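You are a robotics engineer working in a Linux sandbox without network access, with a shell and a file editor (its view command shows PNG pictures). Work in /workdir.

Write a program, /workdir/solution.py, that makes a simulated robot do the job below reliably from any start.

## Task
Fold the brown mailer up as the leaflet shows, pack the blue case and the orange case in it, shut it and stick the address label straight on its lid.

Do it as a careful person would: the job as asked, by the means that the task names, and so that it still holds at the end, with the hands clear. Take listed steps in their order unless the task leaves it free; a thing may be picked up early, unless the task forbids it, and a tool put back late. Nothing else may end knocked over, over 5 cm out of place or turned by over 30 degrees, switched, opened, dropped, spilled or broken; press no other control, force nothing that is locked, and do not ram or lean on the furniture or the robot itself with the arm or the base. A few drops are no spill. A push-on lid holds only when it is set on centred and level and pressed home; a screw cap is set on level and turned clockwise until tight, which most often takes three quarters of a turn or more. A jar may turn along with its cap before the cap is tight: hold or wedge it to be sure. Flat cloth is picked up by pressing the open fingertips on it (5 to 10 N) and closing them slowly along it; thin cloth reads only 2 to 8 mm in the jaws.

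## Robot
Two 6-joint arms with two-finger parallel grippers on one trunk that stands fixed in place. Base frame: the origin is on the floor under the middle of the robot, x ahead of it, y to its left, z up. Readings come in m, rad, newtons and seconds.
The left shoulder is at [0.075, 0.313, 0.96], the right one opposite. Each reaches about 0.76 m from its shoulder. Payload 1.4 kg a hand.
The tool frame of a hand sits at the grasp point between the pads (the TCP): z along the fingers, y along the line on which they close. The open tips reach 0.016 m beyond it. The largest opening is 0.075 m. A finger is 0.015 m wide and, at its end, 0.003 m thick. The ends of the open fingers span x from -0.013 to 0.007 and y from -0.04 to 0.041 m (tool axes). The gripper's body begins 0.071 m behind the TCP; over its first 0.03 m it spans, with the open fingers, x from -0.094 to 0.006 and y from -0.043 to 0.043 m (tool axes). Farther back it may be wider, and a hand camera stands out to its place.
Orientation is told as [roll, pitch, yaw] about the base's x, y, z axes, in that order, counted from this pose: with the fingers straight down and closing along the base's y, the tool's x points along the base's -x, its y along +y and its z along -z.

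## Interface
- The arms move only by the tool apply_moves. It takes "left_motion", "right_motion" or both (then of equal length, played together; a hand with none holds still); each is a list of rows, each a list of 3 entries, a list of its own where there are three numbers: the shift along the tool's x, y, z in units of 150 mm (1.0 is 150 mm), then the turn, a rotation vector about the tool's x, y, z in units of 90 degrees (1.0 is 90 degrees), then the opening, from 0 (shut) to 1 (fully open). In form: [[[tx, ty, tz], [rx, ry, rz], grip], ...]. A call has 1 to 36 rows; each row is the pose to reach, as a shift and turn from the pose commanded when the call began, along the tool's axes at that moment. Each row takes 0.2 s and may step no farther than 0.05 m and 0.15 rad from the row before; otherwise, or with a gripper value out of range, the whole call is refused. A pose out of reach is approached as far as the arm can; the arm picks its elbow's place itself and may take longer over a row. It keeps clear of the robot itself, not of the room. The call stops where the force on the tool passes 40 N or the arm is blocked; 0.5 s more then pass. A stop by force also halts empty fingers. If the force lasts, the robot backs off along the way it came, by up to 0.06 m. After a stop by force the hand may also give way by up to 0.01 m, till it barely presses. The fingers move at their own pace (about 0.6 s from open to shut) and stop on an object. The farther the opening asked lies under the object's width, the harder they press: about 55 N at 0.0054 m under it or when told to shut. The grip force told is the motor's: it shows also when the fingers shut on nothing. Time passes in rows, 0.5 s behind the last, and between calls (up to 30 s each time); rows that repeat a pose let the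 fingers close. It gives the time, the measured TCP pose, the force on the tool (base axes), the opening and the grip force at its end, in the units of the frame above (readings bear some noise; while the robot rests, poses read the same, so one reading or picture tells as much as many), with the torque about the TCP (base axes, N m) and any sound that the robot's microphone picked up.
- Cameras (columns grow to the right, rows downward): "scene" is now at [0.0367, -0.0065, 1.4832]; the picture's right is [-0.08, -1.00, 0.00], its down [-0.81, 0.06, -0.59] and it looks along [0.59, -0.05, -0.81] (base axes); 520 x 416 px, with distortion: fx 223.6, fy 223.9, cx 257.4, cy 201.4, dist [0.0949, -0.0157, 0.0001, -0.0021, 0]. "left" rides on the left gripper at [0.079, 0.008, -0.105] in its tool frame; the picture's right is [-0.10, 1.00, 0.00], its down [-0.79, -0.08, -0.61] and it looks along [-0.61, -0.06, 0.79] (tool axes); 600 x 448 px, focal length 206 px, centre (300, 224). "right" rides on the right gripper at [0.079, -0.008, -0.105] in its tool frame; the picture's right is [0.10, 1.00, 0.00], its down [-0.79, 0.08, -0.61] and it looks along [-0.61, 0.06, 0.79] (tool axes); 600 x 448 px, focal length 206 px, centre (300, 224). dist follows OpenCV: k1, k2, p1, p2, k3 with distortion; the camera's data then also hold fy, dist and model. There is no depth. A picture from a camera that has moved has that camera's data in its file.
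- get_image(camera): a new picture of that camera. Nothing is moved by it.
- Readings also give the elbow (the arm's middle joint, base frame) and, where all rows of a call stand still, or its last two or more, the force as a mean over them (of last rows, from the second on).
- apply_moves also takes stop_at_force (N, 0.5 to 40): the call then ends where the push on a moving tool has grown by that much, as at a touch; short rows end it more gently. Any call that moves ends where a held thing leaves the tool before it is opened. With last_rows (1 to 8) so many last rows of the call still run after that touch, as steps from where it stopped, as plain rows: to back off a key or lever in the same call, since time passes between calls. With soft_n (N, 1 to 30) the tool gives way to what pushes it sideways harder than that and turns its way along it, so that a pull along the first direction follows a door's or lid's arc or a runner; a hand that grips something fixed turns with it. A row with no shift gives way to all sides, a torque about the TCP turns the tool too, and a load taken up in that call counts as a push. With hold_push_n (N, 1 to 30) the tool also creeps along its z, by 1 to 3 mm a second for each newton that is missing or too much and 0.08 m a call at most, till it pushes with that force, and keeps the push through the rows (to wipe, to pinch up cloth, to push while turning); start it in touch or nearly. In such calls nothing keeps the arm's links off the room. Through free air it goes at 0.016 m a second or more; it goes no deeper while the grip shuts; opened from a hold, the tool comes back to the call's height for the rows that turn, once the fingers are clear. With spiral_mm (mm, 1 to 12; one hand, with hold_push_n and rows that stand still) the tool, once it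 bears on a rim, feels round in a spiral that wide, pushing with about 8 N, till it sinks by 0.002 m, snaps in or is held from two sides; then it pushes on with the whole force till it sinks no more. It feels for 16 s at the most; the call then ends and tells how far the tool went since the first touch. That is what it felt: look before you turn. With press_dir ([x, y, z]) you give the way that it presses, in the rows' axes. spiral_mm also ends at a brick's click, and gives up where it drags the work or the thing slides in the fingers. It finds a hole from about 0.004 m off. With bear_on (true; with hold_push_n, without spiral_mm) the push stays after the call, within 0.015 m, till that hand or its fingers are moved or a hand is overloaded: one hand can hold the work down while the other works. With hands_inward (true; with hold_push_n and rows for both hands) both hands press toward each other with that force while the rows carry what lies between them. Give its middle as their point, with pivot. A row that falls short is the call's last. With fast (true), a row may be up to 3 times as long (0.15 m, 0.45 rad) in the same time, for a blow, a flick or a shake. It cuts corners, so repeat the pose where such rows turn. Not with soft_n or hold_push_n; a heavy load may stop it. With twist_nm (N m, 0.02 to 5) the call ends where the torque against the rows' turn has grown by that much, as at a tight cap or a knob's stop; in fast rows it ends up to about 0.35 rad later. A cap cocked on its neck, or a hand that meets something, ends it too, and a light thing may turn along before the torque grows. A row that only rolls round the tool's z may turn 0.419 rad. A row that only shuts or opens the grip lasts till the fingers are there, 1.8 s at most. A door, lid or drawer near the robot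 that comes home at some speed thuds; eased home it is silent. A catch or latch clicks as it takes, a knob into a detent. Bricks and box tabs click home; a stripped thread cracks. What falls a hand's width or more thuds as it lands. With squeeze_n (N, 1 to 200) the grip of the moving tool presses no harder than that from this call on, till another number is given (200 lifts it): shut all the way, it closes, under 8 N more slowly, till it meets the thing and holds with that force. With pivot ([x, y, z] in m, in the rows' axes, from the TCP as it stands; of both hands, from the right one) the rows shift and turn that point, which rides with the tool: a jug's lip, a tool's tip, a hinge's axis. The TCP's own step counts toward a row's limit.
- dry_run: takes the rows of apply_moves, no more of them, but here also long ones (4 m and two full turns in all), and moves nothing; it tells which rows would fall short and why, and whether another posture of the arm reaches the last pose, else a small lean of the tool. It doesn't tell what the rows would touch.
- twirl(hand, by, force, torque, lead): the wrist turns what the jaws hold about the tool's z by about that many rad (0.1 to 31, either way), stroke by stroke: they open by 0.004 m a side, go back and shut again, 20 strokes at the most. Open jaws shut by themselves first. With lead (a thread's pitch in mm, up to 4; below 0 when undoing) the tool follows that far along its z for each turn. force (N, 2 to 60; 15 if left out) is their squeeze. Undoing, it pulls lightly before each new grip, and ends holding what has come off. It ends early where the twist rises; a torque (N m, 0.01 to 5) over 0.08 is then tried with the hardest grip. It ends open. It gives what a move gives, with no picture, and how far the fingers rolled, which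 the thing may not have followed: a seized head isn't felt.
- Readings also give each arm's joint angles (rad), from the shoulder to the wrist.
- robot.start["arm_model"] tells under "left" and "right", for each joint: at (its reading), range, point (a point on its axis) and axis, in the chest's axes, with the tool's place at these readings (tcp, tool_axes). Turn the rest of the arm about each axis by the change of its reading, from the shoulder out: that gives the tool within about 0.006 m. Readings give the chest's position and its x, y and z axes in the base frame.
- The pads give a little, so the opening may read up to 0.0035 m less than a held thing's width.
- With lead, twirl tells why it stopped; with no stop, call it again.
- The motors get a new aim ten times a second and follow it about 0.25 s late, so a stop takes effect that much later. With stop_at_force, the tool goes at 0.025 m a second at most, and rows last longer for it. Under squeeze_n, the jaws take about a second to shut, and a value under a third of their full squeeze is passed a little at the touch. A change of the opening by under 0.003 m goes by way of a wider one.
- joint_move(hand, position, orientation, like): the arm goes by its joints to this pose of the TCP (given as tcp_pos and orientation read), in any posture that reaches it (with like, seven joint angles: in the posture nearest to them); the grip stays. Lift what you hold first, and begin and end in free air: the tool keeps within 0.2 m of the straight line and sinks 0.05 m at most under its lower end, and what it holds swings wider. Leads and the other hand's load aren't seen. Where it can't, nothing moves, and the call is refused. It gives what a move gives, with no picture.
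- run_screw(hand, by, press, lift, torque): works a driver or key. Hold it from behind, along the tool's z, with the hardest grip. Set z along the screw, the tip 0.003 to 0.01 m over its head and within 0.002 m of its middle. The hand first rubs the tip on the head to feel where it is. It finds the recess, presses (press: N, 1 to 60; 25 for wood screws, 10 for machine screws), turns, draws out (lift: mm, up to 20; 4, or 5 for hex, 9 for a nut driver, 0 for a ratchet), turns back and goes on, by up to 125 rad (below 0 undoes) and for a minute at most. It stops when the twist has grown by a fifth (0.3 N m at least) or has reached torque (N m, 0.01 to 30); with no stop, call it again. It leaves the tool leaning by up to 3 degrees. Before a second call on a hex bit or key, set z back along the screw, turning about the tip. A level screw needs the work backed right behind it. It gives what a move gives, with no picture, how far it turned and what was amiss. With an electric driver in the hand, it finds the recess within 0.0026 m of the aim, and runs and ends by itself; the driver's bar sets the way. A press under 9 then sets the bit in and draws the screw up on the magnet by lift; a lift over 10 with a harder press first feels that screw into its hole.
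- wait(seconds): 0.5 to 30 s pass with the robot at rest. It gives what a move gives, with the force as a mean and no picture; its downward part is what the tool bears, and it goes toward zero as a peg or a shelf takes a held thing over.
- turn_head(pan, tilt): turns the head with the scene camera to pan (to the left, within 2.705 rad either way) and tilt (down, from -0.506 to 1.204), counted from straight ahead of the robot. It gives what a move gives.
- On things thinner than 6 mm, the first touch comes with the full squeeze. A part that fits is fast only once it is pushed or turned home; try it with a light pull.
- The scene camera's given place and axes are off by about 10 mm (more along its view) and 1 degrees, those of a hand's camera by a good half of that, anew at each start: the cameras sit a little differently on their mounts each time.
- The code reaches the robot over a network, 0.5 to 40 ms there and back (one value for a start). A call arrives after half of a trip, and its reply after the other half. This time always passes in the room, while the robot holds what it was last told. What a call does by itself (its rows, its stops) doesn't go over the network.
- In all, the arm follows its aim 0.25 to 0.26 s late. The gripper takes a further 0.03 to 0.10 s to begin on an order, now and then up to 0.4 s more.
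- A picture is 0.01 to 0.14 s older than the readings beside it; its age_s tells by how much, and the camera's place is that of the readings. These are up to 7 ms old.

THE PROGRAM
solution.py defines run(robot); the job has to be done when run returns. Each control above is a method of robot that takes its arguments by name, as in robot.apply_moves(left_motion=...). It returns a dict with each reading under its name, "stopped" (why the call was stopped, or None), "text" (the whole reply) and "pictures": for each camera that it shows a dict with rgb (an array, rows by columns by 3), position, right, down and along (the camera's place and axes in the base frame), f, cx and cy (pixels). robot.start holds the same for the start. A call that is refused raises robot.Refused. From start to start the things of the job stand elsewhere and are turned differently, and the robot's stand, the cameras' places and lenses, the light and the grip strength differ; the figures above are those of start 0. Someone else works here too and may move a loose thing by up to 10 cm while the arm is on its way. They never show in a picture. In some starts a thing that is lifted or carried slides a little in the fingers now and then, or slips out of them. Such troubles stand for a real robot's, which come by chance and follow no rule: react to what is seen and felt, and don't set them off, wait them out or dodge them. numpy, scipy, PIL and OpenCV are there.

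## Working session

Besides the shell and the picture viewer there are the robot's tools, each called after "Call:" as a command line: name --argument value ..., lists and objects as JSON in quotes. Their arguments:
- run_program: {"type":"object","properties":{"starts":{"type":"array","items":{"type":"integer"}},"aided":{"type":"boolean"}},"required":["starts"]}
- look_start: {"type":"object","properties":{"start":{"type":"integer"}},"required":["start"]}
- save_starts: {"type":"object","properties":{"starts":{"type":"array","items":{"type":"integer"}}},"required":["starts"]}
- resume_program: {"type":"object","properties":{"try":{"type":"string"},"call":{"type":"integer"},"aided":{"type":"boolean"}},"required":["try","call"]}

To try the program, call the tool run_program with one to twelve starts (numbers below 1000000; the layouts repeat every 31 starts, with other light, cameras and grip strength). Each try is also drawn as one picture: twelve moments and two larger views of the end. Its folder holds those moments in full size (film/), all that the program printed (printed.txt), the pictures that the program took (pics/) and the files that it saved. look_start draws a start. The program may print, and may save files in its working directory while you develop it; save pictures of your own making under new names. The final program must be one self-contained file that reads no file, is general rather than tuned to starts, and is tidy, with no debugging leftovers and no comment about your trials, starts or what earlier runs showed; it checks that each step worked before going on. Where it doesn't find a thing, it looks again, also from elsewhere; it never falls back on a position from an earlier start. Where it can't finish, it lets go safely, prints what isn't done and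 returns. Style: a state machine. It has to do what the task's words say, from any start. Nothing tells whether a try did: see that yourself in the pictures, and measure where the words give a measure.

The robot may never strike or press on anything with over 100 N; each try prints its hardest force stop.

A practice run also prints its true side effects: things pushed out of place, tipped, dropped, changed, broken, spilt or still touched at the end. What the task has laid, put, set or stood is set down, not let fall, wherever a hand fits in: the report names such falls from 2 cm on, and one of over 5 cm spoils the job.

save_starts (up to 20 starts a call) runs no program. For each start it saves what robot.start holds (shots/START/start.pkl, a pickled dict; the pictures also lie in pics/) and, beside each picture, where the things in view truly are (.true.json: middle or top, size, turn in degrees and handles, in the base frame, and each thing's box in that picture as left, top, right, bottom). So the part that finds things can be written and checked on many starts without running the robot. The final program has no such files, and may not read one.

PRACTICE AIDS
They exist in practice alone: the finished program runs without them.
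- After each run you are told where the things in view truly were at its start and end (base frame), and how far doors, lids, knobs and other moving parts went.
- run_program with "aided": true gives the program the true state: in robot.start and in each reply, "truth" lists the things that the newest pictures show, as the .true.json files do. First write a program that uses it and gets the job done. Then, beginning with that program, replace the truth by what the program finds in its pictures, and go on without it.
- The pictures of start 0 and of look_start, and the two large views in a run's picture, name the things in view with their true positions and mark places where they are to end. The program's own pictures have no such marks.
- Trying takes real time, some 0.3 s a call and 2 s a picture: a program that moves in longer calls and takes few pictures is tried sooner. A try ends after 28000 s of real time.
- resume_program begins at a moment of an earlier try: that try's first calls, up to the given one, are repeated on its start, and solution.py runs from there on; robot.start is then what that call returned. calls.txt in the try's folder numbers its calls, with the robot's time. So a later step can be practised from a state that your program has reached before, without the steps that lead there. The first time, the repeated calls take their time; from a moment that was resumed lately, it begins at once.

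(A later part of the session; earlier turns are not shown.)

```bash
cd /workdir && awk '/STATE fold_wings/{f=1} f' runs/119_start58/log.txt | cut -c1-200 | head -130
```

```text
 632 STATE fold_wings #347 at <x 458 y 78 yaw -77 plate 0 front 82 z 0 roll 0 pitch 0 back 83 lid -0> back 83 front 82 lbe 89 lfe 89 li 97 lo 89 lt 82 rbe 89 rfe 89 ri 100 ro 90 rt 79 cpu 65
 632   fit n347/0.84 m 2 -1 -0 0d back 83(83) lid -0(0) flap 1(1) lw 0(1) rw 1(1)
 636   fit n315/0.84 m 2 -1 -0 0d back 83(83) lid 0(0) flap 0(1)
 638   .hold_flap l(-24 65 162) lag(1 -1 -3) g60.4  | m 2 -1 -0 0d
 639   .shut l(-21 51 163) lag(4 3 -0) g12.0 flap 4 lid 10 | m 2 -1 -0 0d
 640   .shut l(-22 47 161) lag(3 -0 -2) g2.1 flap 16 | m 2 2 -0 0d
 641   .hold_flap l(-22 46 161) lag(3 -1 -2) g2.1  | m 2 2 -0 0d
 641   fit n306/0.87 m 2 -1 -0 0d back 84(84) lid 11(11) flap 16(16)
 641 axes right right wing room 8 off 60
 648   .overbend r(98 39 109) lag(-4 -2 -2) g0.0 rw 33 | m 3 -2 -0 -1d
 649   .follow r(95 26 106) lag(1 -0 -4) g0.0 rw 53 | m 3 -2 -0 -1d
 650   .follow r(78 20 107) lag(0 1 -2) g0.0 rw 83 | m 3 -2 -0 -1d
 651   .follow r(63 21 107) lag(2 1 -2) g0.0 rw 109 | m 3 -2 -0 -1d
 652   .follow r(54 27 108) lag(2 1 -2) g0.0 rw 132 | m 2 -1 -0 -1d
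 653   .follow r(42 42 109) lag(2 -2 -2) g0.0 rw 158 | m -1 4 -0 2d
 653   .follow r(41 42 109) lag(1 -1 -2) g0.0  | m -2 6 -0 2d
 654   .overbend r(45 44 108) lag(4 0 -3) g0.0 l(-27 44 160) lag(-2 0 -3) g2.2  | m -2 6 -0 2d
 657   .overbend  | m -2 6 -0 2d
 658   .overbend r(43 42 104) lag(3 -2 -7) g0.0 l(-27 48 161) lag(-2 4 -2) g2.2 rw 155 | m -2 7 1 2d
 660   .overbend r(89 23 107) lag(1 -0 -2) g0.0 rw 92 | m -2 7 -0 2d
 660   .overbend r(113 12 122) lag(1 -1 -3) g0.0  | m -2 7 -0 2d
 665   .go r(447 -270 251) lag(-4 -2 7) g74.9 back 84 | m -2 7 -0 2d
 665   .ease l(-25 48 163) lag(0 4 -0) g2.0  | m -1 7 1 1d t1
 667   .let_go l(-23 50 165) lag(3 6 2) g60.3 flap 5 lid 1 | m -1 7 -0 0d
 668   .let_go l(-60 25 217) lag(2 2 -2) g60.3  | m -1 7 -0 1d
 671   fit n369/0.92 m 1 -1 -0 0d back 85(84) lid 1(1) flap 6(5) lw 2(1) rw 93(92)
 676   fit n335/0.91 m 2 -1 -0 0d back 85(84) lid 1(1) flap 6(5)
 678   .hold_flap r(24 58 158) lag(-1 -2 -7) g60.1  | m 2 -1 -0 0d
 680   .shut r(24 46 159) lag(-1 -0 -4) g2.1 flap 15 lid 9 | m 2 -0 -0 0d
 681   .hold_flap r(24 45 157) lag(-1 -1 -7) g2.1  | m 2 -0 -0 0d
 681   fit n320/0.89 m 1 -1 -0 -0d back 86(85) lid 9(10) flap 17(15)
 681 axes left left wing room 9 off 15
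 688   .overbend l(-101 39 111) lag(2 0 0) g0.0 lw 21 | m 1 -2 -0 1d
 689   .follow l(-95 32 111) lag(-2 8 1) g0.0 lw 38 | m 1 -2 -0 1d
 690   .follow l(-76 21 110) lag(2 4 0) g0.0 lw 90 | m 1 -2 -0 1d
 691   .follow l(-58 19 111) lag(3 -0 2) g0.0 lw 125 | m 1 -2 -0 1d
 692   .follow l(-47 19 109) lag(5 -5 -1) g0.0 lw 140 | m 1 -2 1 -0d
 692   .follow l(-39 38 109) lag(2 -4 -3) g0.0 lw 168 | m 2 2 -0 -1d
 693   .follow l(-40 40 109) lag(0 -3 -2) g0.0  | m 2 3 -0 -1d
 694   .overbend l(-41 42 108) lag(-0 -0 -3) g0.0 r(23 41 157) lag(-2 -4 -7) g2.1 flap 12 lid 12 | m 3 4 1 -2d
 696   .overbend  | m 3 4 1 -2d
 698   .overbend l(-39 41 109) lag(1 -1 -3) g0.0 r(26 46 156) lag(1 1 -7) g2.1  | m 3 4 -0 -2d
 699   .overbend l(-88 25 111) lag(1 3 1) g0.0 lw 99 | m 3 4 -0 -2d
 700   .overbend l(-113 14 124) lag(0 -0 -1) g0.0  | m 3 4 -0 -2d
 706   .ease r(26 47 158) lag(1 2 -5) g2.1  | m 2 3 1 -1d
 707   .let_go r(25 47 159) lag(0 2 -4) g60.0 flap 5 lid 1 | m 2 3 -0 -1d
 708   .let_go r(72 30 203) lag(-1 2 -7) g60.0  | m 2 3 -0 -1d
 713   fit n388/0.90 m 2 -2 -0 0d back 85(85) lid 2(1) flap 9(5) lw 98(98) rw 92(92)
 713 STATE bend_flap #399 at <x 474 y 83 yaw -77 plate 0 front 82 z 0 roll 0 pitch 0 back 85 lid 2 flap 9> back 85 flap 5 front 82 lbe 89 lfe 89 li 97 lo 90 lt 82 lw 98 rbe 89 rfe 89 ri 100 ro 90 rt 7
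 718   fit n349/0.86 m 2 -2 -0 0d back 85(85) lid 1(1) flap 7(5)
 720   .hold_flap r(-8 56 159) lag(-2 -2 -7) g60.7  | m 2 -2 -0 0d
 721   .shut r(-8 48 159) lag(-2 2 -5) g7.9 flap 10 lid 8 | m 2 -2 -0 0d
 722   .shut r(-9 45 158) lag(-3 -1 -6) g2.4 flap 15 | m 2 0 1 0d
 723   .hold_flap r(-7 43 156) lag(-1 -3 -8) g2.4  | m 2 -1 -0 0d
 724   .bend_flap r(-6 69 155) lag(0 -4 -4) g2.4 flap 42 lid 0 | m 2 -1 4 1d t4
 726   .bend_flap r(-6 85 149) lag(-0 -1 -2) g2.4 flap 70 | m 2 1 9 1d t10
 727   .bend_flap r(-6 90 145) lag(-0 0 0) g2.4 flap 91 | m 3 2 11 1d t12
 728   .bend_flap r(-7 92 143) lag(-1 -0 2) g2.4 flap 107 | m 3 2 11 2d t13
 733   .bend_flap r(-8 60 156) lag(-2 3 -2) g2.4 flap 62 | m 3 -0 1 1d
 734   .ease r(-8 60 156) lag(-2 3 -2) g2.4  | m 3 -0 1 1d
 736   .let_go r(-8 59 155) lag(-2 1 -3) g60.4  | m 3 -0 -0 1d
 736   .let_go r(41 17 181) lag(-1 0 -6) g60.4  | m 3 -0 -0 1d
 741   fit n426/0.87 m 2 -2 -0 0d back 84(84) lid 0(-1) flap 56(60)
 741 STATE tuck_lid #416 at <x 476 y 82 yaw -76 plate 0 front 82 z 0 roll 0 pitch 0 back 84 lid 0 flap 56> back 84 flap 60 front 82 lbe 89 lfe 89 li 97 lo 89 lt 82 lw 98 rbe 89 rfe 89 ri 100 ro 90 rt 
 745   fit n398/0.87 m 2 -2 -0 0d back 84(84) lid -0(-1) flap 56(60)
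 746   .fork_flap l(-10 77 180) lag(2 -2 -3) g74.6  | m 2 -2 -0 0d
 747   .fork_flap l(-11 65 168) lag(1 3 -3) g74.5 flap 70 lid 8 | m 2 -2 -0 0d
 749   .fork_flap l(-13 49 147) lag(-1 -1 -4) g67.0 back 86 flap 98 lid 13 | m 2 -2 -0 0d
 750   .fork_flap l(-12 44 144) lag(0 2 3) g48.4 flap 111 lid 10 | m 2 -2 -0 0d
 751   .fork_flap l(-12 36 144) lag(0 0 4) g30.4  | m 2 -2 -0 0d
 752   .tuck_lid l(-10 20 138) lag(2 2 5) g30.5 lid 14 | m 2 -2 -0 0d
 754   .tuck_lid l(-9 10 132) lag(3 7 7) g30.9 back 91 flap 121 | m 2 -2 -0 0d
 754   .tuck_lid l(-8 2 125) lag(4 11 10) g30.6 flap 126 lid 21 | m 2 -2 -0 0d
 755   .tuck_lid l(-6 -5 115) lag(6 12 11) g30.5 flap 130 lid 29 | m 2 -2 -0 0d
 756   .tuck_lid l(-7 -13 107) lag(5 11 13) g30.5 lid 38 | m 2 -2 -0 0d
 757   .tuck_lid l(-8 -20 93) lag(4 9 11) g30.6 lid 51 | m 2 -2 -0 0d
 758   .tuck_lid l(-8 -23 83) lag(4 8 12) g31.3 lid 60 | m 2 -2 -0 0d
 759   .tuck_lid l(-7 -34 75) lag(5 6 8) g36.4 flap 116 lid 68 | m 2 -1 -0 0d
 766   .meet_lid r(45 -19 70) lag(0 -2 -5) g0.0 lid 80 | m 2 -2 -0 0d
 768   .tuck_lid l(-38 -72 111) lag(2 -1 -2) g36.2 flap 94 | m -2 -5 -0 1d
 773   .go l(-368 -92 244) lag(2 -2 0) g73.1 lid 83 | m -2 -5 -0 1d
 773 STATE press_lid #435 at <x 476 y 82 yaw -76 plate 0 front 82 z 0 roll 0 pitch 0 back 83 lid 84 flap 86> back 91 flap 93 front 81 lbe 89 lfe 90 li 97 lo 90 lt 82 lw 98 lid 83 rbe 89 rfe 90 ri 100 
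 774   .press_lid r(46 -22 55) lag(1 -3 -2) g0.0 flap 88 lid 91 | m -2 -5 -0 1d
 776   .press_lid r(44 -27 55) lag(-1 0 -1) g0.0  | m -1 -5 -0 1d
 787   .ease r(45 -20 64) lag(0 6 7) g0.0 flap 92 lid 86 | m -1 -5 -0 1d
 788   .lift_off r(48 -25 106) lag(3 1 -0) g0.0  | m -1 -5 -0 1d
 793 STATE check_lid #441 at <x 476 y 82 yaw -76 plate 0 front 88 z 0 roll 0 pitch 0 back 90 lid 90 flap 90> back 91 flap 92 front 82 lbe 89 lfe 90 li 97 lo 90 lt 82 lw 98 lid 86 rbe 89 rfe 90 ri 100 
 793   fit n309/0.86 m 3 -2 -0 0d back 92(91)
 793 peer room 30
 798   fit n177/0.84 m 6 6 -5 1d z 5() back 92(91) lid 90(86) flap 90(92)
 802 STATE take_label #445 at <x 472 y 85 yaw -75 plate 0 front 88 z 0 roll 0 pitch 0 back 90 lid 90 flap 90> back 91 flap 92 front 82 lbe 89 lfe 90 li 97 lo 90 lt 82 lw 98 lid 86 rbe 89 rfe 90 ri 100
 802 label filled 0.20 0.90 <x 547 y -182 z 75 yaw -94> n57/0.98 sd 0.8 0.6 1.5
 802 label hold (0, 1) 25 room 20
 808 label <x 547 y -182 z 75 yaw -94> <x 548 y -184 z 75 yaw -93> n55/0.95 sd 1.6 0.9 2.0
 808 belief-truth  brow 1 3 -0.3 addr 1 4 -0.5
 810   .take_label r(274 -19 78) lag(2 -2 2) g37.8  | m 3 -2 -0 0d
 811   .shut r(274 -18 82) lag(2 -1 2) g20.0  | m 3 -2 -0 0d
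 812   .shut r(274 -17 82) lag(2 -1 2) g0.2  | m 3 -2 -0 0d
 816   .take_label r(277 -5 152) lag(1 -1 2) g0.1  | m 3 -2 -0 0d
 816 STATE stick_label #452 at <x 472 y 85 yaw -75 plate 0 front 88 z 0 roll 0 pitch 0 back 90 lid 90 flap 90> back 91 flap 92 front 82 lbe 89 lfe 90 li 97 lo 90 lt 82 lw 98 lid 86 rbe 89 rfe 90 ri 10
 816   fit n304/0.89 m 3 -1 -0 0d
 819 peer room 30
 824   fit n106/0.74 m 2 1 -0 0d
 824 held label <x 479 y 71 z 98 yaw -75 pitch -30> <x 475 y 71 z 97 yaw -76 pitch -30> n44/1.00 sd 1.3 1.0 2.4 1.8 3.2 {'name': 'address label', 'centre': [0.477, 0.067, 0.829], 'size': [0.05, 0.07, 
 826   .stick_labe r(20 -13 79) lag(3 -1 -8) g0.1  | m 2 1 -0 0d
 828   .stick_labe r(20 -17 64) lag(2 -0 2) g0.1 lid 90 | m 2 1 -0 0d
 834   .go l(16 24 83) lag(0 1 -2) g0.0 flap 89 | m 2 1 -0 0d
 836   .stick_labe l(16 21 59) lag(-0 -2 1) g0.0  | m 2 1 -0 0d
 837   .stick_labe r(19 -16 65) lag(1 1 -2) g12.3  | m 2 1 -0 0d
 840   .stick_labe r(19 -50 74) lag(1 -1 -6) g12.3  | m 2 1 -0 0d
 848   .stick_labe l(18 -1 59) lag(2 27 1) g0.0  | m 2 1 -0 0d
 848   .ease l(22 -17 61) lag(6 11 3) g0.0  | m 2 1 -0 0d
 850   .lift_off l(18 -28 107) lag(2 -0 -1) g0.0 flap 92 lid 85 | m 2 1 -0 0d
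 853 STATE smooth_label #467 at <x 470 y 83 yaw -75 plate 0 front 88 z 0 roll 0 pitch 0 back 90 lid 90 flap 90> back 91 flap 92 front 82 lbe 89 lfe 90 li 97 lo 90 lt 82 lw 98 lid 85 rbe 89 rfe 90 ri 1
 853   fit n292/0.85 m 1 10 -0 3d
 853 peer room 30
 861   fit n102/0.76 m 1 13 -0 3d
 861 stuck label 0.94 <x 467 y 60 z 58 yaw -77> n56/0.97 sd 0.8 0.7 1.6 [22.1  4.3 58. ] 1.310
 861 true label [22.4 -9.1 61. ] turn -2.000 tilt 4 [0.799, 0.805]
 866   .smooth_lab l(7 27 59) lag(0 -1 1) g0.0 flap 88 lid 91 | m 1 13 -0 3d
 867   .smooth_lab l(7 27 67) lag(1 -1 -5) g0.0 flap 94 lid 82 | m 1 13 -0 3d
 870   .smooth_lab l(37 27 59) lag(0 -1 1) g0.0 flap 88 lid 91 | m 1 13 -0 3d
 871   .smooth_lab l(38 28 66) lag(2 -1 -6) g0.0 flap 94 lid 81 | m 1 13 -0 3d
 874   .smooth_lab l(39 -14 58) lag(1 6 -0) g0.0 flap 88 lid 91 | m 1 13 -0 3d
 875   .smooth_lab l(39 -19 69) lag(1 0 -3) g0.0 flap 93 lid 84 | m 1 13 -0 3d
 878   .smooth_lab l(9 -20 58) lag(2 -0 -0) g0.0 flap 88 lid 91 | m 1 13 -0 3d
 879   .smooth_lab l(11 -21 70) lag(3 -1 -2) g0.0 flap 94 lid 83 | m 1 13 -0 3d
 880   .ease l(10 -20 70) lag(3 -0 -2) g0.0  | m 1 13 -0 3d
 880   .lift_off l(11 -19 102) lag(4 1 0) g0.0  | m 1 13 -0 3d
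 884 true label [ 22.1 -10.1  62. ] turn -3.000 tilt 6 [0.799, 0.807]
```

```bash
cd /workdir && cat src/g_poses.py src/h_layout.py
```

```text
# ---------------------------------------------------------------- waypoints on the mailer (degrees and millimetres)

FRONT_GRASP = (42, 19, 33)
HANG = {"roll": 17, "pitch": -32}
SIDE_SWING = {"left": 25, "right": 28}
FLAP_LEAN = {"left": 32, "right": 44}
BENDING_X = -6
FORK = 0.41
PACKING_LEAN = 25
CASE_LEANS = (25, 10, 40, -5, 55, -20, -35)


def heading(azimuth, rise, swing=0, camera=1):
    """Tool axes with one pad above the other: the wrist lies toward an azimuth, raised, then swung toward the camera's side."""
    return rot_z(azimuth * DEG) @ aim(lean(90 - rise, 0), EY * camera) @ rot_y(-swing * DEG)


def across(hand, forward, outward):
    """Tool axes with the jaws across the front and back of the box, leaning to its front and to the hand's own side."""
    s = -SIDE[hand]
    return rot_x(forward * DEG) @ rot_y(s * outward * DEG) @ aim(-EZ, s * EX)


def astride(hand, outward, forward):
    """Tool axes with the jaws across a side wall, leaning to the hand's own side and to the front."""
    return rot_y(-SIDE[hand] * outward * DEG) @ rot_x(forward * DEG) @ aim(-EZ, -EY)


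def finger_toward(R, way):
    return np.sign(R[:, 1] @ way)


def turned(way, point, vector, shift=(0, 0, 0)):
    Q = rot(vector)
    return Way(point + Q @ (way.p - point) + shift, Q @ way.R, way.grip, way.push)


def side_folds(hand, outer, rolled):
    """The folds of a side: its outer wall, and the two creases that roll the inner wall over it."""
    return {hand + " outer": outer, hand + " top": rolled / 2, hand + " inner": rolled / 2}


def side_done(hand):
    return side_folds(hand, 90, 180) | {hand + " front ear": 89, hand + " back ear": 89, "back": 83}


def end_way(m, lift, r, tilt, grip, above=0, inward=0, up=0, down=0):
    """The left hand's lower fingertip at the end of the flat left side, which is lifted by an angle."""
    along, normal = rot_y(lift * DEG) @ -EX, rot_y(lift * DEG) @ EZ
    R = m.R @ heading(180, 90 - tilt)
    return at_tip(m.at(*[-FLOOR_X, -24, 1.5] + along * r + normal * above), R, grip, finger_toward(R, -EZ),
                  m.way(*normal * up - along * inward - EZ * down))


def hanging(m):
    """The blank as it hangs from the left hand, with its flap on the table and its front wall up in the air."""
    return m.but(HANG, propped=1)


def lifted_way(m):
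    """The left hand holding the hanging blank by the end of its left side."""
    return at_tip(m.at(-184, -22, 8), m.R @ rot_x(-2 * DEG) @ heading(180, 3), push=(0, 0, 0.3))


def front_way(m, grasp, push=(0, 0)):
    """The right hand on the front wall, wherever the folds put that. The push is to the back and up."""
    x, r, swing = grasp
    point, Q = m.on("front", x, -FLOOR_Y - r)
    return at_tip(point, Q @ heading(-90, 0, swing), push=m.way(0, *push))


def spun(m, to, t):
    """The mailer part of the way to another place, turning about the middle of its back crease."""
    return m.placed((0, FLOOR_Y), m.at(0, FLOOR_Y, 0) * (1 - t) + to.at(0, FLOOR_Y, 0) * t, m["yaw"] + (to["yaw"] - m["yaw"]) * t)


def swung_back(m, to, t):
    """The mailer, held by its front wall, part of the way from being creased to another place: it turns first."""
    place = m.placed((0, FLOOR_Y), spun(m, to, t ** 4).at(0, FLOOR_Y, 0), m["yaw"] + (to["yaw"] - m["yaw"]) * t)
    return place.but(plate=84 - 36 * t ** 0.5, front=2, z=0.01)


def side_way(m, hand, outer, rolled, tilt, r=38, y=-8, off=6, above=0, grip=0, press=0, pull=(0, 0)):
    """A fingertip on the outside of a side's inner wall, r from its crease. The pull is outward and up."""
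    s = -SIDE[hand]
    point, Q = m.but(side_folds(hand, outer, rolled)).on(hand + " inner", s * (145 + r), y, -off)
    R = m.R @ astride(hand, tilt, SIDE_SWING[hand])
    return at_tip(point + EZ * above / 1000, R, grip, finger_toward(R, m.R @ rot_y(s * tilt * DEG) @ EX * -s),
                  Q[:, 2] * press + m.way(s * pull[0], 0, pull[1]))


def roll_way(m, hand, rolled, r, outside, pull):
    """One fingertip on the inner wall of an upright side, and the other one some way outside the side."""
    inside = abs(m.own(side_way(m, hand, 92, rolled, 0, r, off=0).tip)[0])
    return side_way(m, hand, 92, rolled, 0, r, off=0, grip=(85 + outside - inside) / 75, pull=pull)


def side_grip(m, hand, grip=0):
    """The jaws round a finished side wall; further forward if the lid's wing is in the way."""
    y, forward = (-15, 50) if m[hand + " wing"] > 45 else (0, 25)
    return at_tip(m.at(-SIDE[hand] * 80, y, 14), m.R @ astride(hand, 0, forward), grip)


def case_grip(case, grip, forward=PACKING_LEAN):
    """The jaws round a case, leaning along it."""
    return at_tip(case.at(0, 0, 8), case.R @ astride("left", 0, forward), grip)


def flap_slope(m):
    """How far the tuck flap leans forward."""
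    return m["back"] + m["lid"] + m["flap"] - 90


def flap_grip(m, hand, x, tilt, grip=0.0, push=(0, 0)):
    """The jaws round the tuck flap, near its crease. The push is to the back and up."""
    point = m.on("flap", x, FLAP_Y + 12 + 2.5 * grip)[0]
    return at_tip(point, m.R @ across(hand, tilt, FLAP_LEAN[hand]), grip, push=m.way(0, *push))


def flap_press(m, tilt, grip, off=2, press=0, down=0):
    """The left hand's front fingertip on the outside of the tuck flap."""
    point, Q = m.on("flap", -12, FLAP_Y + 37, -off)
    R = m.R @ across("left", tilt, 35)
    return at_tip(point, R, grip, finger_toward(R, m.way(0, -1, 0)), Q[:, 2] * press - EZ * down)


def flap_span(m, tilt, grip, inward=0, onward=0):
    """The left hand's front fingertip on the tuck flap and its other one on the lid, which keeps the flap bent.
    The push is toward the lid's crease and round it."""
    (root, F), (crease, Q) = m.on("flap", -12, FLAP_Y, 0), m.on("lid", -12, FLAP_Y, 0)
    R = m.R @ across("left", tilt, 35)
    front = finger_toward(R, m.way(0, -1, 0))
    r = (crease - root + front * R[:, 1] * grip * OPENING) @ Q[:, 2] / (F[:, 1] @ Q[:, 2])
    return at_tip(root + F[:, 1] * r, R, grip, front, Q[:, 2] * onward - Q[:, 1] * inward)


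def lid_press(m, off=0, press=0):
    """The right hand's closed fingertips on the lid."""
    point, Q = m.on("lid", 45, LID_Y + 75, -off)
    return at_tip(point, m.R @ across("right", 0, 40), push=Q[:, 2] * press)


def label_way(thing, hold, point, grip, rise=25, down=0):
    """The right hand as it holds the label (swing, camera's side), at a point in the label's own frame or in the box's."""
    swing, camera = hold
    return at_tip(thing.at(*point), thing.R @ heading(-90, rise, swing * camera, camera), grip, push=-EZ * down)


def wipe_way(m, x, y, z, down=0):
    return at_tip(m.at(x, y, z), m.R @ aim(lean(30, 160), -EX), push=-EZ * down)


# ---------------------------------------------------------------- choosing where on the table each piece of work is done

WALLS_UP = {"front": 88, "back": 75}
BOXED = side_done("left") | side_done("right") | {"front": 82}
WINGS_IN = {"left wing": 95, "right wing": 95}
SHUT = BOXED | WINGS_IN | {"front": 88, "back": 90, "lid": 90, "flap": 90}
LABEL_X, LABEL_PINCH = 16, -16
BLANK_MIDDLE = np.array([0.0, 40.0])


def scoop_scenes(m, before):
    for r, tilt in ((123, 10), (124, 42), (98, 62)):
        yield m, {"left": end_way(m, 0, r, tilt, 0.3, above=-1)}


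def handover_scenes(m, before):
    way = front_way(hanging(m).but(front=4), FRONT_GRASP).but(grip=0.9)
    yield hanging(m), {"left": lifted_way(hanging(m)), "right": way}
    yield hanging(m), {"left": lifted_way(hanging(m)).back(0.05, 0.6), "right": way.back(0.06)}
    for t in (0.3, 0.6):
        yield before.toward(m, t).but({name: angle * t for name, angle in HANG.items()}, propped=1), {}


def held_up(m):
    """A scene with the mailer in the right hand."""
    return m, {"right": front_way(m, FRONT_GRASP)}


def raising_scenes(m, before):
    for plate, front in ((20, 8), (50, 3), (84, 2)):
        yield held_up(m.but(plate=plate, front=front))
    yield held_up(before.toward(m, 0.6).but(pitch=-25, roll=6, propped=1))


def creasing_scenes(m, before):
    for plate in (84, 115, 150):
        yield held_up(m.but(plate=plate))
    for t in (0.25, 0.5, 0.75):
        yield held_up(spun(before, m, t).but(plate=80, z=0.008))


def left_scenes(m, before):
    yield from side_scenes(m, "left")
    yield held_up(m.but(front=8, plate=36))
    for t in (0.3, 0.6, 0.8, 1):
        yield held_up(swung_back(before, m, t))


def right_scenes(m, before):
    yield from side_scenes(m, "right")
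    yield before.toward(m, 0.5).but(WALLS_UP | side_done("left"), z=0.012), {}


def side_scenes(m, hand):
    m = m.but(WALLS_UP | (side_done("left") if hand == "right" else {}))
    holder = front_way(m, FRONT_GRASP) if hand == "left" else side_grip(m, "left")
    yield m, {OTHER[hand]: holder.but(push=-14 * EZ), hand: side_way(m, hand, 0, 0, 60, r=78, above=20)}
    for outer, rolled, tilt, grip in ((8, 0, 60, 0), (50, 0, 42, 0), (92, 30, 5, 0), (92, 95, 0, 0.8), (92, 180, 0, 0.2)):
        yield m.but(side_folds(hand, outer, rolled)), {hand: side_way(m, hand, outer, rolled, tilt, grip=grip)}


def closing_scenes(m, before):
    m = m.but(BOXED)
    for hand, x in (("left", -25), ("right", 25), ("right", BENDING_X)):
        yield m, {hand: flap_grip(m.but(flap=10), hand, x, 25, 0.8).back(0.05)}
        yield m, {hand: flap_grip(m.but(lid=-3, flap=28), hand, x, 20)}
    yield m, {"right": flap_grip(m.but(lid=-20, flap=116), "right", BENDING_X, 87)}
    yield m, {"left": flap_press(m.but(flap=60), 5, 1, off=25)}
    yield m, {"left": flap_span(m.but(lid=78, flap=112), 50, 0.32), "right": lid_press(m.but(lid=84))}
    for x in (-30, 30):
        yield m, {"left": case_grip(Case(x=m.at(x, 0, 0)[0], y=m.at(x, 0, 0)[1], yaw=m["yaw"]), 0.7)}
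    yield m, {"left": wipe_way(m, LABEL_X, 24, 58)}


def labelling_scenes(m, hold):
    for y, z, rise in ((-38, 75, 25), (-6, 62, 25), (0, 120, 30)):
        yield m, {"right": label_way(m, hold, (LABEL_X, LABEL_PINCH + y, z), 0.16, rise)}


# For each piece of work: where the mailer best lies for it (x, y, yaw), and some moments of it and of the way there.
STATIONS = {
    "scoop": ((0.43, 0.08, -70), scoop_scenes),
    "handover": ((0.42, 0.07, -65), handover_scenes),
    "raising": ((0.425, 0.08, -66), raising_scenes),
    "creasing": ((0.385, 0.153, -150), creasing_scenes),
    "left": ((0.432, 0.05, -78), left_scenes),
    "right": ((0.44, 0.12, -85), right_scenes),
    "closing": ((0.41, 0.06, -78), closing_scenes)}


def rim_points(thing, step=0.02):
    slabs = thing.slabs()
    corners = [outline @ R.T + t for R, t, outline, _ in slabs]
    return np.vstack(corners + [carried(slabs, *rim_of(thing, step)[:2])])


BLANK_RIM = rim_points(Mailer(), 0.03) - [0, 0, TABLE]


def blank_between(a, b, t):
    """The flat blank part of the way between two places, turning about its middle."""
    return a.placed(BLANK_MIDDLE, a.at(*BLANK_MIDDLE, 0) * (1 - t) + b.at(*BLANK_MIDDLE, 0) * t, a["yaw"] + (b["yaw"] - a["yaw"]) * t)


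def strokes_between(a, b):
    """The places at which the strokes end that slide the blank from one place to another."""
    n = max(abs(b["yaw"] - a["yaw"]) / 52, np.linalg.norm(b.at(*BLANK_MIDDLE, 0) - a.at(*BLANK_MIDDLE, 0)) / 0.17)
    return [blank_between(a, b, k / np.ceil(n)) for k in range(1, int(np.ceil(n)) + 1)] if n > 0.02 else []


def swept(places):
    """The blank's rim all along its way through some places."""
    steps = [blank_between(a, b, t) for a, b in zip(places, places[1:]) for t in (0.2, 0.4, 0.6, 0.8, 1)]
    return [BLANK_RIM @ m.R.T + m.middle for m in steps]


class Layout(Cell):
    """The robot with a plan of its table."""

    def __init__(self, robot):
        super().__init__(robot)
        self.stations = {}
        self.label_hold = self.label_rise = None

    def scenes(self, name, m):
        names = list(STATIONS)
        yield from STATIONS[name][1](m, self.stations.get(names[names.index(name) - 1]))
        if name == "closing":
            yield from labelling_scenes(m.but(SHUT), self.label_hold)

    def choose_label_hold(self, boxes):
        """A way to pinch the label that has room at the feeder, and also over a box in one of some places."""
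        space = self.space("right", but=("mailer", "other arm", "feeder", *CASES))
        options = [(1e-4 * abs(swing) + 1e-4 * abs(rise - 25) + 0.001 * (camera < 0), ((swing, camera), rise))
                   for swing in range(-30, 51, 10) for camera in (1, -1) for rise in (15, 25, 35, 45, 52)]

        def gaps(option):
            hold, rise = option
            for point in ((0, -62, 13), (0, -24, 1), (0, -10, 75)):
                way = label_way(self.label, hold, point, 0.5, rise)
                yield min(space.gap(way, ["joints"]), 0.1 * self["right"].joint_margin(way))
            yield 0.1 * max(min(self["right"].joint_margin(ways["right"]) for _, ways in labelling_scenes(m, hold)) for m in boxes)

        (self.label_hold, self.label_rise), room = best_of(options, gaps, 0.02)
        note("label hold", self.label_hold, self.label_rise, "room %.0f" % (room * 1000))  #DEV

    def scene_gaps(self, scenes, but=()):
        """The room that the mailer and the arms have in some scenes: to other things, to the joints' stops and on the table."""
        things = self.obstacles(but)
        for m, ways in scenes:
            for hand, way in ways.items():
                margin = self[hand].joint_margin(way)
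                yield min(0.008 + 0.085 * margin, 0.4 * margin)
                gaps = Space(self[hand], things).gaps(way)
                yield min(gaps[name] for name in things)
                yield from (min(gaps[name] + 0.013, 3 * gaps[name]) for name in ("trunk", "shoulder"))
                if way.push[2] < -5:
                    asked = Way(*chain(hand, self[hand].aims(way))[:2], 0)
                    yield Space(self[hand], {}).gaps(asked)["trunk"] + 0.015
                if way.tip[2] < TABLE + 0.012 and hand == "left":
                    yield way.tip[0] - self.bench.edge
            rim = rim_points(m, 0.04)
            yield min(thing.distance(rim).min() for thing in things.values())
            yield min(m.at(x, -FLOOR_Y, 0)[0] for x in (-FLOOR_X, FLOOR_X)) - self.bench.edge + 0.025 + m.middle[2] - TABLE + m["plate"]

    def station_room(self, name, m):
        return min(self.scene_gaps(self.scenes(name, Mailer(x=m["x"], y=m["y"], yaw=m["yaw"])), CASES))

    def choose_station(self, name, but=()):
        x, y, yaw = STATIONS[name][0]
        options = [(0.06 * np.hypot(dx, 0.6 * dy) + 1.5e-4 * abs(turn), Mailer(x=x + dx, y=y + dy, yaw=yaw + turn))
                   for dx in np.arange(-0.075, 0.08, 0.015) for dy in np.arange(-0.125, 0.13, 0.025) for turn in range(-35, 22, 7)]
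        self.stations[name], room = best_of(options, lambda m: self.scene_gaps(self.scenes(name, m), but), 0.025)
        note("station", name, self.stations[name], "room %.0f" % (room * 1000))  #DEV

    def slide_path(self, but=()):
        """The places through which the blank slides to the first station in few strokes and clear of everything."""
        start, goal, things = self.mailer, self.stations["scoop"], self.obstacles(but).values()
        options, short = [], wrap(goal["yaw"] - start["yaw"], 360)
        for turn in (short, short - 360 * np.sign(short)) if abs(short) > 120 else (short,):
            end = goal.but(yaw=start["yaw"] + turn)
            stops = [[]] + [[start.placed(BLANK_MIDDLE, (x, y), start["yaw"] + turn * t) for t in shares]
                            for x in np.arange(0.37, 0.55, 0.035) for y in np.arange(-0.04, 0.22, 0.035) for shares in ((0.2,), (0.5,), (0, 1))]
            for places in ([start, *between, end] for between in stops):
                path = [start] + [m for a, b in zip(places, places[1:]) for m in strokes_between(a, b)]
                length = sum(np.linalg.norm(b.at(*BLANK_MIDDLE, 0) - a.at(*BLANK_MIDDLE, 0)) for a, b in zip(path, path[1:]))
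                options.append((0.003 * len(path) + 0.02 * length, path))

        def gaps(path):
            yield min(m.at(*BLANK_MIDDLE, 0)[0] for m in path[1:] or path) - self.bench.edge - 0.05
            for k, rim in enumerate(swept(path)):
                yield min(thing.distance(rim).min() for thing in things) + (0.008 if k == 0 else 0)

        path, room = best_of(options, gaps, 0.02)
        note("slide path", *path[1:], "room %.0f" % (room * 1000))  #DEV
        return path

    def work_balls(self):
        """Balls that fill what the mailer and the hands will sweep near the table."""
        parts = [np.c_[rim, np.zeros(len(rim))] for rim in swept(self.slide_path(but=CASES))]
        parts.append([*self.stations["left"].at(-195, 55, 0), 0.07])  # the left hand's body at the back ear
        for name, station in self.stations.items():
            for m, ways in self.scenes(name, station):
                rim = rim_points(m)
                parts += [np.c_[rim, np.zeros(len(rim))]] + [arm_balls(hand, way) for hand, way in ways.items()]
        balls = np.vstack(parts)
        return balls[balls[:, 2] - balls[:, 3] < TABLE + 0.05]

    def case_room(self, name, case, mailer, forward=PACKING_LEAN):
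        """The room that the left hand has for taking up a case with some lean."""
        space = self.space("left", mailer, but=(name, "other arm"))
        ways = [case_grip(case, 0.9, forward).but(EZ * up) for up in (0, 0.05)]
        flat = [panel for panel, (R, t) in space.frames.items() if R[2, 2] > 0.99 and t[2] < TABLE + 0.004]
        return min(min(space.gap(way, ["table", "joints"] + flat), 0.12 * self["left"].joint_margin(way)) for way in ways)

    def parking_place(self, name, balls, forward):
        """A place for a case that is out of the way, and from which it can be packed later."""
        case, box, rim = self.cases[name], self.stations["closing"].but(BOXED), rim_points(self.mailer)
        others = self.obstacles([name]).values()
        options = [(0.01 * np.hypot(x - case["x"], y - case["y"]) + 3e-5 * abs(yaw + 90), Case(x=x, y=y, yaw=yaw))
                   for x in np.arange(self.bench.edge + 0.04, 0.68, 0.015) for y in np.arange(0.1, 0.56, 0.015)
                   for yaw in (-150, -120, -90, -60, -35)]

        def gaps(place):
            yield (place.distance(balls[:, :3]) - balls[:, 3]).min()
            yield place.distance(rim).min()
            corners = rim_points(place)
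            yield min(thing.distance(corners - EZ * 0.006).min() for thing in others) + 0.005
            yield corners[:, 0].min() - self.bench.edge + 0.015
            yield self.case_room(name, place, box) + 0.008
            yield self.case_room(name, place, self.mailer, forward) + 0.008

        place, room = best_of(options, gaps, 0.025)
        note("parking", name, place, "room %.0f" % (room * 1000))  #DEV
        return place, room
```

```bash
cd /workdir && for s in 35 39 41 44 46 48 50 51 54 60; do echo "== $s"; awk '/STATE fold_wings/{f=1} /STATE bend_flap/{f=0} f' runs/119_start$s/log.txt | grep -E "\.follow|\.overbend|fit.* lw |axes" | awk '/axes/{n=0} {n++} n==1||n==7||n==8||n==9||/fit/' | cut -c1-150; done | head -150
```

```text
== 35
 630   fit n385/0.81 m 4 -2 -0 -0d back 82(83) lid 1(1) flap 1(1) lw 1(1) rw 1(1)
 640 axes right right wing room 9 off 35
 651   .follow r(36 39 107) lag(-4 -5 -3) g0.2 rw 166 | m 3 3 1 0d
 652   .follow r(38 41 108) lag(-2 -3 -3) g0.2  | m 3 4 1 0d
 652   .overbend r(39 42 108) lag(-2 -2 -3) g0.2 l(-24 40 157) lag(1 -6 -6) g2.2  | m 3 4 -0 1d
 670   fit n410/0.84 m 4 -2 -0 1d back 87(86) lid 0(1) flap 0(2) lw 1(1) rw 100(98)
 680 axes left left wing room 8 off 15
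 692   .follow l(-42 35 108) lag(-2 -5 -2) g0.0 lw 166 | m 4 -1 1 -0d
 692   .follow l(-41 37 109) lag(-1 -3 -2) g0.0  | m 5 1 -0 -0d
 693   .overbend l(-43 40 108) lag(-3 0 -3) g0.0 r(26 33 162) lag(0 -4 -1) g1.8  | m 5 1 -0 -1d
 712   fit n456/0.85 m 5 -1 -0 1d back 87(87) lid 1(2) flap 5(3) lw 96(97) rw 100(98)
== 39
 649   fit n368/0.79 m 1 -3 -0 1d back 83(83) lid -1(-0) flap 1(1) lw 1(1) rw -0(1)
 657 axes right right wing room 10 off 18
 669   .follow r(38 43 114) lag(-2 -3 2) g0.0 rw 170 | m 2 -1 -0 1d
 670   .follow r(40 46 114) lag(-0 -1 3) g0.0  | m 1 -0 -0 2d
 670   .overbend r(41 48 113) lag(1 1 1) g0.0 l(-25 45 157) lag(1 -1 -6) g2.1  | m 1 1 -0 2d
 688   fit n384/0.80 m 1 -3 -0 1d back 85(84) lid -1(2) flap 5(5) lw 1(1) rw 99(99)
 698 axes left left wing room 9 off 16
 710   .follow l(-40 40 109) lag(0 -5 -2) g0.0 lw 164 | m 3 0 -0 -0d
 711   .follow l(-40 41 109) lag(0 -4 -2) g0.0  | m 3 0 -0 -0d
 712   .overbend l(-41 45 109) lag(-1 0 -3) g0.0 r(24 45 154) lag(-1 -2 -9) g2.1 lid 11 | m 2 3 -0 -1d
 731   fit n411/0.81 m 1 -3 -0 1d back 85(84) lid -0(1) flap 5(6) lw 94(96) rw 100(99)
== 41
 606   fit n345/0.80 m 0 2 -0 0d back 83(83) lid 1(1) flap 1(1) lw 2(1) rw 0(1)
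 616 axes right right wing room 4 off 30
 628   .follow r(39 37 108) lag(-2 -4 -2) g0.0 rw 172 | m 0 2 -0 -0d
 628   .follow r(40 39 109) lag(-0 -3 -2) g0.0  | m 0 2 -0 1d
 629   .overbend r(42 42 108) lag(2 1 -3) g0.0 l(-22 35 158) lag(3 -9 -5) g2.1  | m 0 4 1 2d
 648   fit n367/0.82 m 0 2 -0 -0d back 84(86) lid 2(1) flap 10(2) lw 11(1) rw 101(100)
 658 axes left left wing room 9 off 14
 670   .follow l(-39 38 112) lag(1 -5 0) g0.0 lw 170 | m 1 4 -0 0d
 670   .follow l(-39 41 111) lag(1 -3 0) g0.0  | m 1 4 -0 0d
 671   .overbend l(-41 43 111) lag(-1 -0 -0) g0.0 r(22 39 157) lag(-3 -6 -6) g2.2  | m -0 6 -0 -1d
 690   fit n411/0.85 m -0 2 -0 0d back 84(86) lid 1(1) flap 13(2) lw 96(100) rw 101(100)
== 44
 583   fit n340/0.84 m -6 -4 -0 1d back 83(83) lid -0(1) flap 2(1) lw 1(1) rw 1(1)
 592 axes right right wing room 10 off 15
 604   .follow r(40 45 110) lag(-0 -1 -1) g0.0 rw 172 | m -6 -2 1 1d
 604   .follow r(39 45 111) lag(-1 -1 -0) g0.0  | m -7 -2 -0 1d
 605   .overbend r(42 47 111) lag(2 2 -0) g0.0 l(-25 43 163) lag(-0 -1 -0) g2.1  | m -7 -1 1 1d
 623   fit n371/0.89 m -6 -4 -0 1d back 83(84) lid 1(1) flap 8(6) lw 2(1) rw 99(100)
 633 axes left left wing room 6 off 25
 644   .follow l(-42 43 109) lag(-1 -4 -2) g0.3 lw 152 lid 11 | m -3 6 1 -2d
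 645   .follow l(-40 45 109) lag(0 -2 -3) g0.3  | m -3 8 1 -2d
 646   .overbend l(-42 46 109) lag(-2 -1 -2) g0.3 r(29 47 161) lag(4 1 -2) g2.3 flap 14 | m -3 9 -0 -2d
 664   fit n363/0.88 m -6 -4 -0 0d back 84(84) lid 1(1) flap 9(7) lw 89(89) rw 98(100)
 664   fit n369/0.90 m -6 -4 -0 0d back 84(84) lid 1(1) flap 8(7) lw 89(89) rw 98(100)
 674 axes left left wing room 8 off 24
 685   .follow l(-43 42 109) lag(-2 -3 -2) g0.1 lw 154 | m -3 3 -0 -1d
 686   .follow l(-42 44 109) lag(-1 -1 -2) g0.1 lid 10 | m -2 4 -0 -2d
 686   .overbend l(-44 46 109) lag(-3 1 -3) g0.1 r(29 46 162) lag(4 -1 -1) g2.3  | m -2 6 1 -2d
 704   fit n380/0.86 m -7 -3 -0 0d back 84(85) lid 2(1) flap 7(7) lw 92(92) rw 98(100)
== 46
 524   fit n385/0.82 m -4 2 -0 1d back 83(83) lid 0(1) flap 2(1) lw 2(1) rw 1(1)
 533 axes right right wing room 8 off 50
 544   .follow r(40 43 108) lag(-0 -2 -3) g0.0 rw 158 | m -9 8 -0 3d
 545   .follow r(41 44 109) lag(0 -0 -3) g0.0  | m -9 9 1 3d
 546   .overbend r(43 45 109) lag(3 1 -3) g0.0 l(-28 44 161) lag(-4 2 -2) g2.3  | m -9 9 -0 3d
 563   fit n410/0.86 m -5 2 -0 1d back 85(85) lid 0(1) flap 5(5) lw 2(1) rw 93(92)
 574 axes left left wing room 9 off 14
 586   .follow l(-41 38 110) lag(-1 -4 -1) g0.0 lw 168 | m -5 3 -0 0d
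 587   .follow l(-39 40 111) lag(1 -2 -1) g0.0  | m -4 4 -0 0d
 588   .overbend l(-41 44 110) lag(-1 2 -2) g0.0 r(24 40 162) lag(-1 -5 -1) g2.0 flap 13 lw 171 lid 12 | m -5 5 1 -1d
 607   fit n449/0.90 m -5 2 -0 0d back 86(85) lid 1(2) flap 3(5) lw 98(100) rw 94(92)
== 48
 662   fit n361/0.81 m 7 -0 -0 -0d back 83(82) lid -1(0) flap -8(1) lw 3(1) rw -1(1)
 671 axes right right wing room 10 off 15
 683   .follow r(43 43 108) lag(3 -0 -3) g0.0 lid 12 rw 172 | m 6 3 -0 1d
 684   .follow r(42 44 108) lag(2 0 -2) g0.0  | m 6 4 -0 1d
 684   .overbend r(45 45 109) lag(5 2 -2) g0.0 l(-25 38 160) lag(0 -4 -3) g2.1  | m 6 4 1 1d
 702   fit n419/0.83 m 8 -0 -0 0d back 85(85) lid 2(1) flap 2(3) lw 2(1) rw 101(100)
 712 axes left left wing room 9 off 14
 724   .follow l(-43 43 110) lag(-3 -0 -1) g0.0 flap 14 lw 171 lid 11 | m 8 5 -0 -1d
 725   .follow l(-40 44 110) lag(-0 1 -1) g0.0  | m 9 6 -0 -1d
 726   .overbend l(-44 47 109) lag(-3 3 -2) g0.0 r(26 39 167) lag(2 -0 4) g2.1  | m 8 6 -0 -2d
 745   fit n438/0.86 m 6 0 -0 0d back 83(85) lid 2(1) flap 10(5) lw 97(100) rw 101(100)
== 50
 660   fit n384/0.91 m 2 -1 -0 0d back 82(82) lid 0(1) flap 1(1) lw 1(1) rw 0(1)
 669 axes right right wing room 10 off 15
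 680   .follow r(39 45 110) lag(-1 -2 -1) g0.0 rw 172 | m 3 0 -0 1d
 681   .follow r(39 46 110) lag(-1 -1 -1) g0.0  | m 3 1 -0 1d
 682   .overbend r(42 48 109) lag(2 2 -2) g0.0 l(-23 42 162) lag(2 -4 -1) g2.4  | m 3 2 1 2d
 700   fit n402/0.86 m 3 -1 -0 0d back 85(84) lid 1(1) flap 6(6) lw 2(1) rw 102(100)
 710 axes left left wing room 6 off 14
 722   .follow l(-39 42 110) lag(1 -1 -2) g0.0 lw 171 | m 2 2 -0 -0d
 723   .follow l(-39 42 110) lag(2 -1 -2) g0.0  | m 2 2 -0 -0d
 724   .overbend l(-41 45 109) lag(-1 2 -2) g0.0 r(24 41 162) lag(-0 -4 -1) g2.1 lid 9 | m 2 3 -0 -1d
 743   fit n425/0.89 m 3 -1 -0 0d back 84(86) lid 2(1) flap 12(6) lw 97(100) rw 101(100)
== 51
 580   fit n376/0.83 m 3 -2 -0 1d back 83(82) lid 0(1) flap 1(1) lw 1(1) rw -1(1)
 590 axes right right wing room 8 off 50
 601   .follow r(40 39 107) lag(-0 -5 -4) g0.0 rw 157 | m -1 4 1 2d
 602   .follow r(39 40 109) lag(-1 -3 -2) g0.0  | m -2 6 1 2d
 603   .overbend r(42 43 108) lag(2 -1 -3) g0.0 l(-28 42 160) lag(-3 -2 -3) g2.6 lid 13 | m -2 7 -0 3d
 620   fit n393/0.82 m 3 -2 -0 0d back 86(86) lid 1(1) flap 4(4) lw 2(1) rw 93(92)
 630 axes left left wing room 9 off 14
 642   .follow l(-40 38 109) lag(-0 -4 -2) g0.1 lw 170 | m 2 -2 -0 0d
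 643   .follow l(-40 40 110) lag(-0 -1 -1) g0.1  | m 3 -1 -0 -1d
 644   .overbend l(-42 43 110) lag(-2 1 -1) g0.1 r(22 37 162) lag(-3 -4 -1) g2.5  | m 3 0 -0 -1d
 664   fit n430/0.83 m 2 -2 -0 0d back 86(86) lid 1(1) flap 6(4) lw 96(99) rw 94(92)
== 54
 583   fit n384/0.87 m 1 -2 -0 -0d back 84(83) lid 0(1) flap 0(1) lw -1(1) rw 1(1)
 592 axes right right wing room 7 off 15
 604   .follow r(38 41 111) lag(-2 -3 -0) g0.1 rw 172 | m 1 1 -0 1d
 604   .follow r(38 42 111) lag(-2 -2 0) g0.1  | m 1 1 -0 1d
 605   .overbend r(41 44 110) lag(1 1 -1) g0.1 l(-25 38 162) lag(1 -3 -1) g2.5  | m 1 2 -0 2d
 623   fit n419/0.86 m 1 -1 -0 0d back 85(85) lid 1(1) flap 5(4) lw 2(1) rw 101(100)
 633 axes left left wing room 9 off 14
 644   .follow l(-40 39 110) lag(1 -3 -1) g0.2 lw 170 | m 1 -0 -0 1d
 645   .follow l(-40 41 110) lag(-0 -1 -2) g0.2  | m 1 1 -0 -0d
 646   .overbend l(-42 44 109) lag(-1 2 -2) g0.2 r(23 38 155) lag(-2 -5 -9) g2.4 flap 12 lid 13 | m 0 3 1 -1d
 665   fit n453/0.88 m 1 -1 -0 0d back 84(86) lid 1(1) flap 10(5) lw 97(100) rw 100(100)
== 60
 643   fit n382/0.87 m -1 -3 -0 1d back 83(83) lid 2(1) flap -1(1) lw -0(1) rw -0(1)
 653 axes right right wing room 7 off 50
 664   .follow r(43 40 108) lag(3 -2 -3) g0.0 rw 160 | m -4 2 -0 2d
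 664   .follow r(42 41 108) lag(2 -1 -3) g0.0  | m -4 3 -0 3d
 665   .overbend r(46 43 108) lag(5 1 -3) g0.0 l(-24 41 162) lag(1 -1 -1) g2.2 lid 12 | m -4 3 -0 3d
 682   fit n392/0.89 m -1 -3 -0 1d back 86(85) lid 2(1) flap 3(4) lw 1(1) rw 93(93)
 693 axes left left wing room 9 off 14
 704   .follow l(-39 33 109) lag(1 -6 -1) g0.0 lw 167 | m -1 -3 -0 1d
 705   .follow l(-39 36 109) lag(1 -3 -1) g0.0  | m -2 -2 -0 1d
 706   .overbend l(-40 40 109) lag(-0 0 -2) g0.0 r(24 35 159) lag(-1 -6 -4) g1.9 flap 11 lw 170 lid 12 | m -3 -1 1 -0d
 726   fit n437/0.91 m -3 -3 -0 1d back 85(86) lid 2(2) flap 11(4) lw 97(99) rw 94(93)
```

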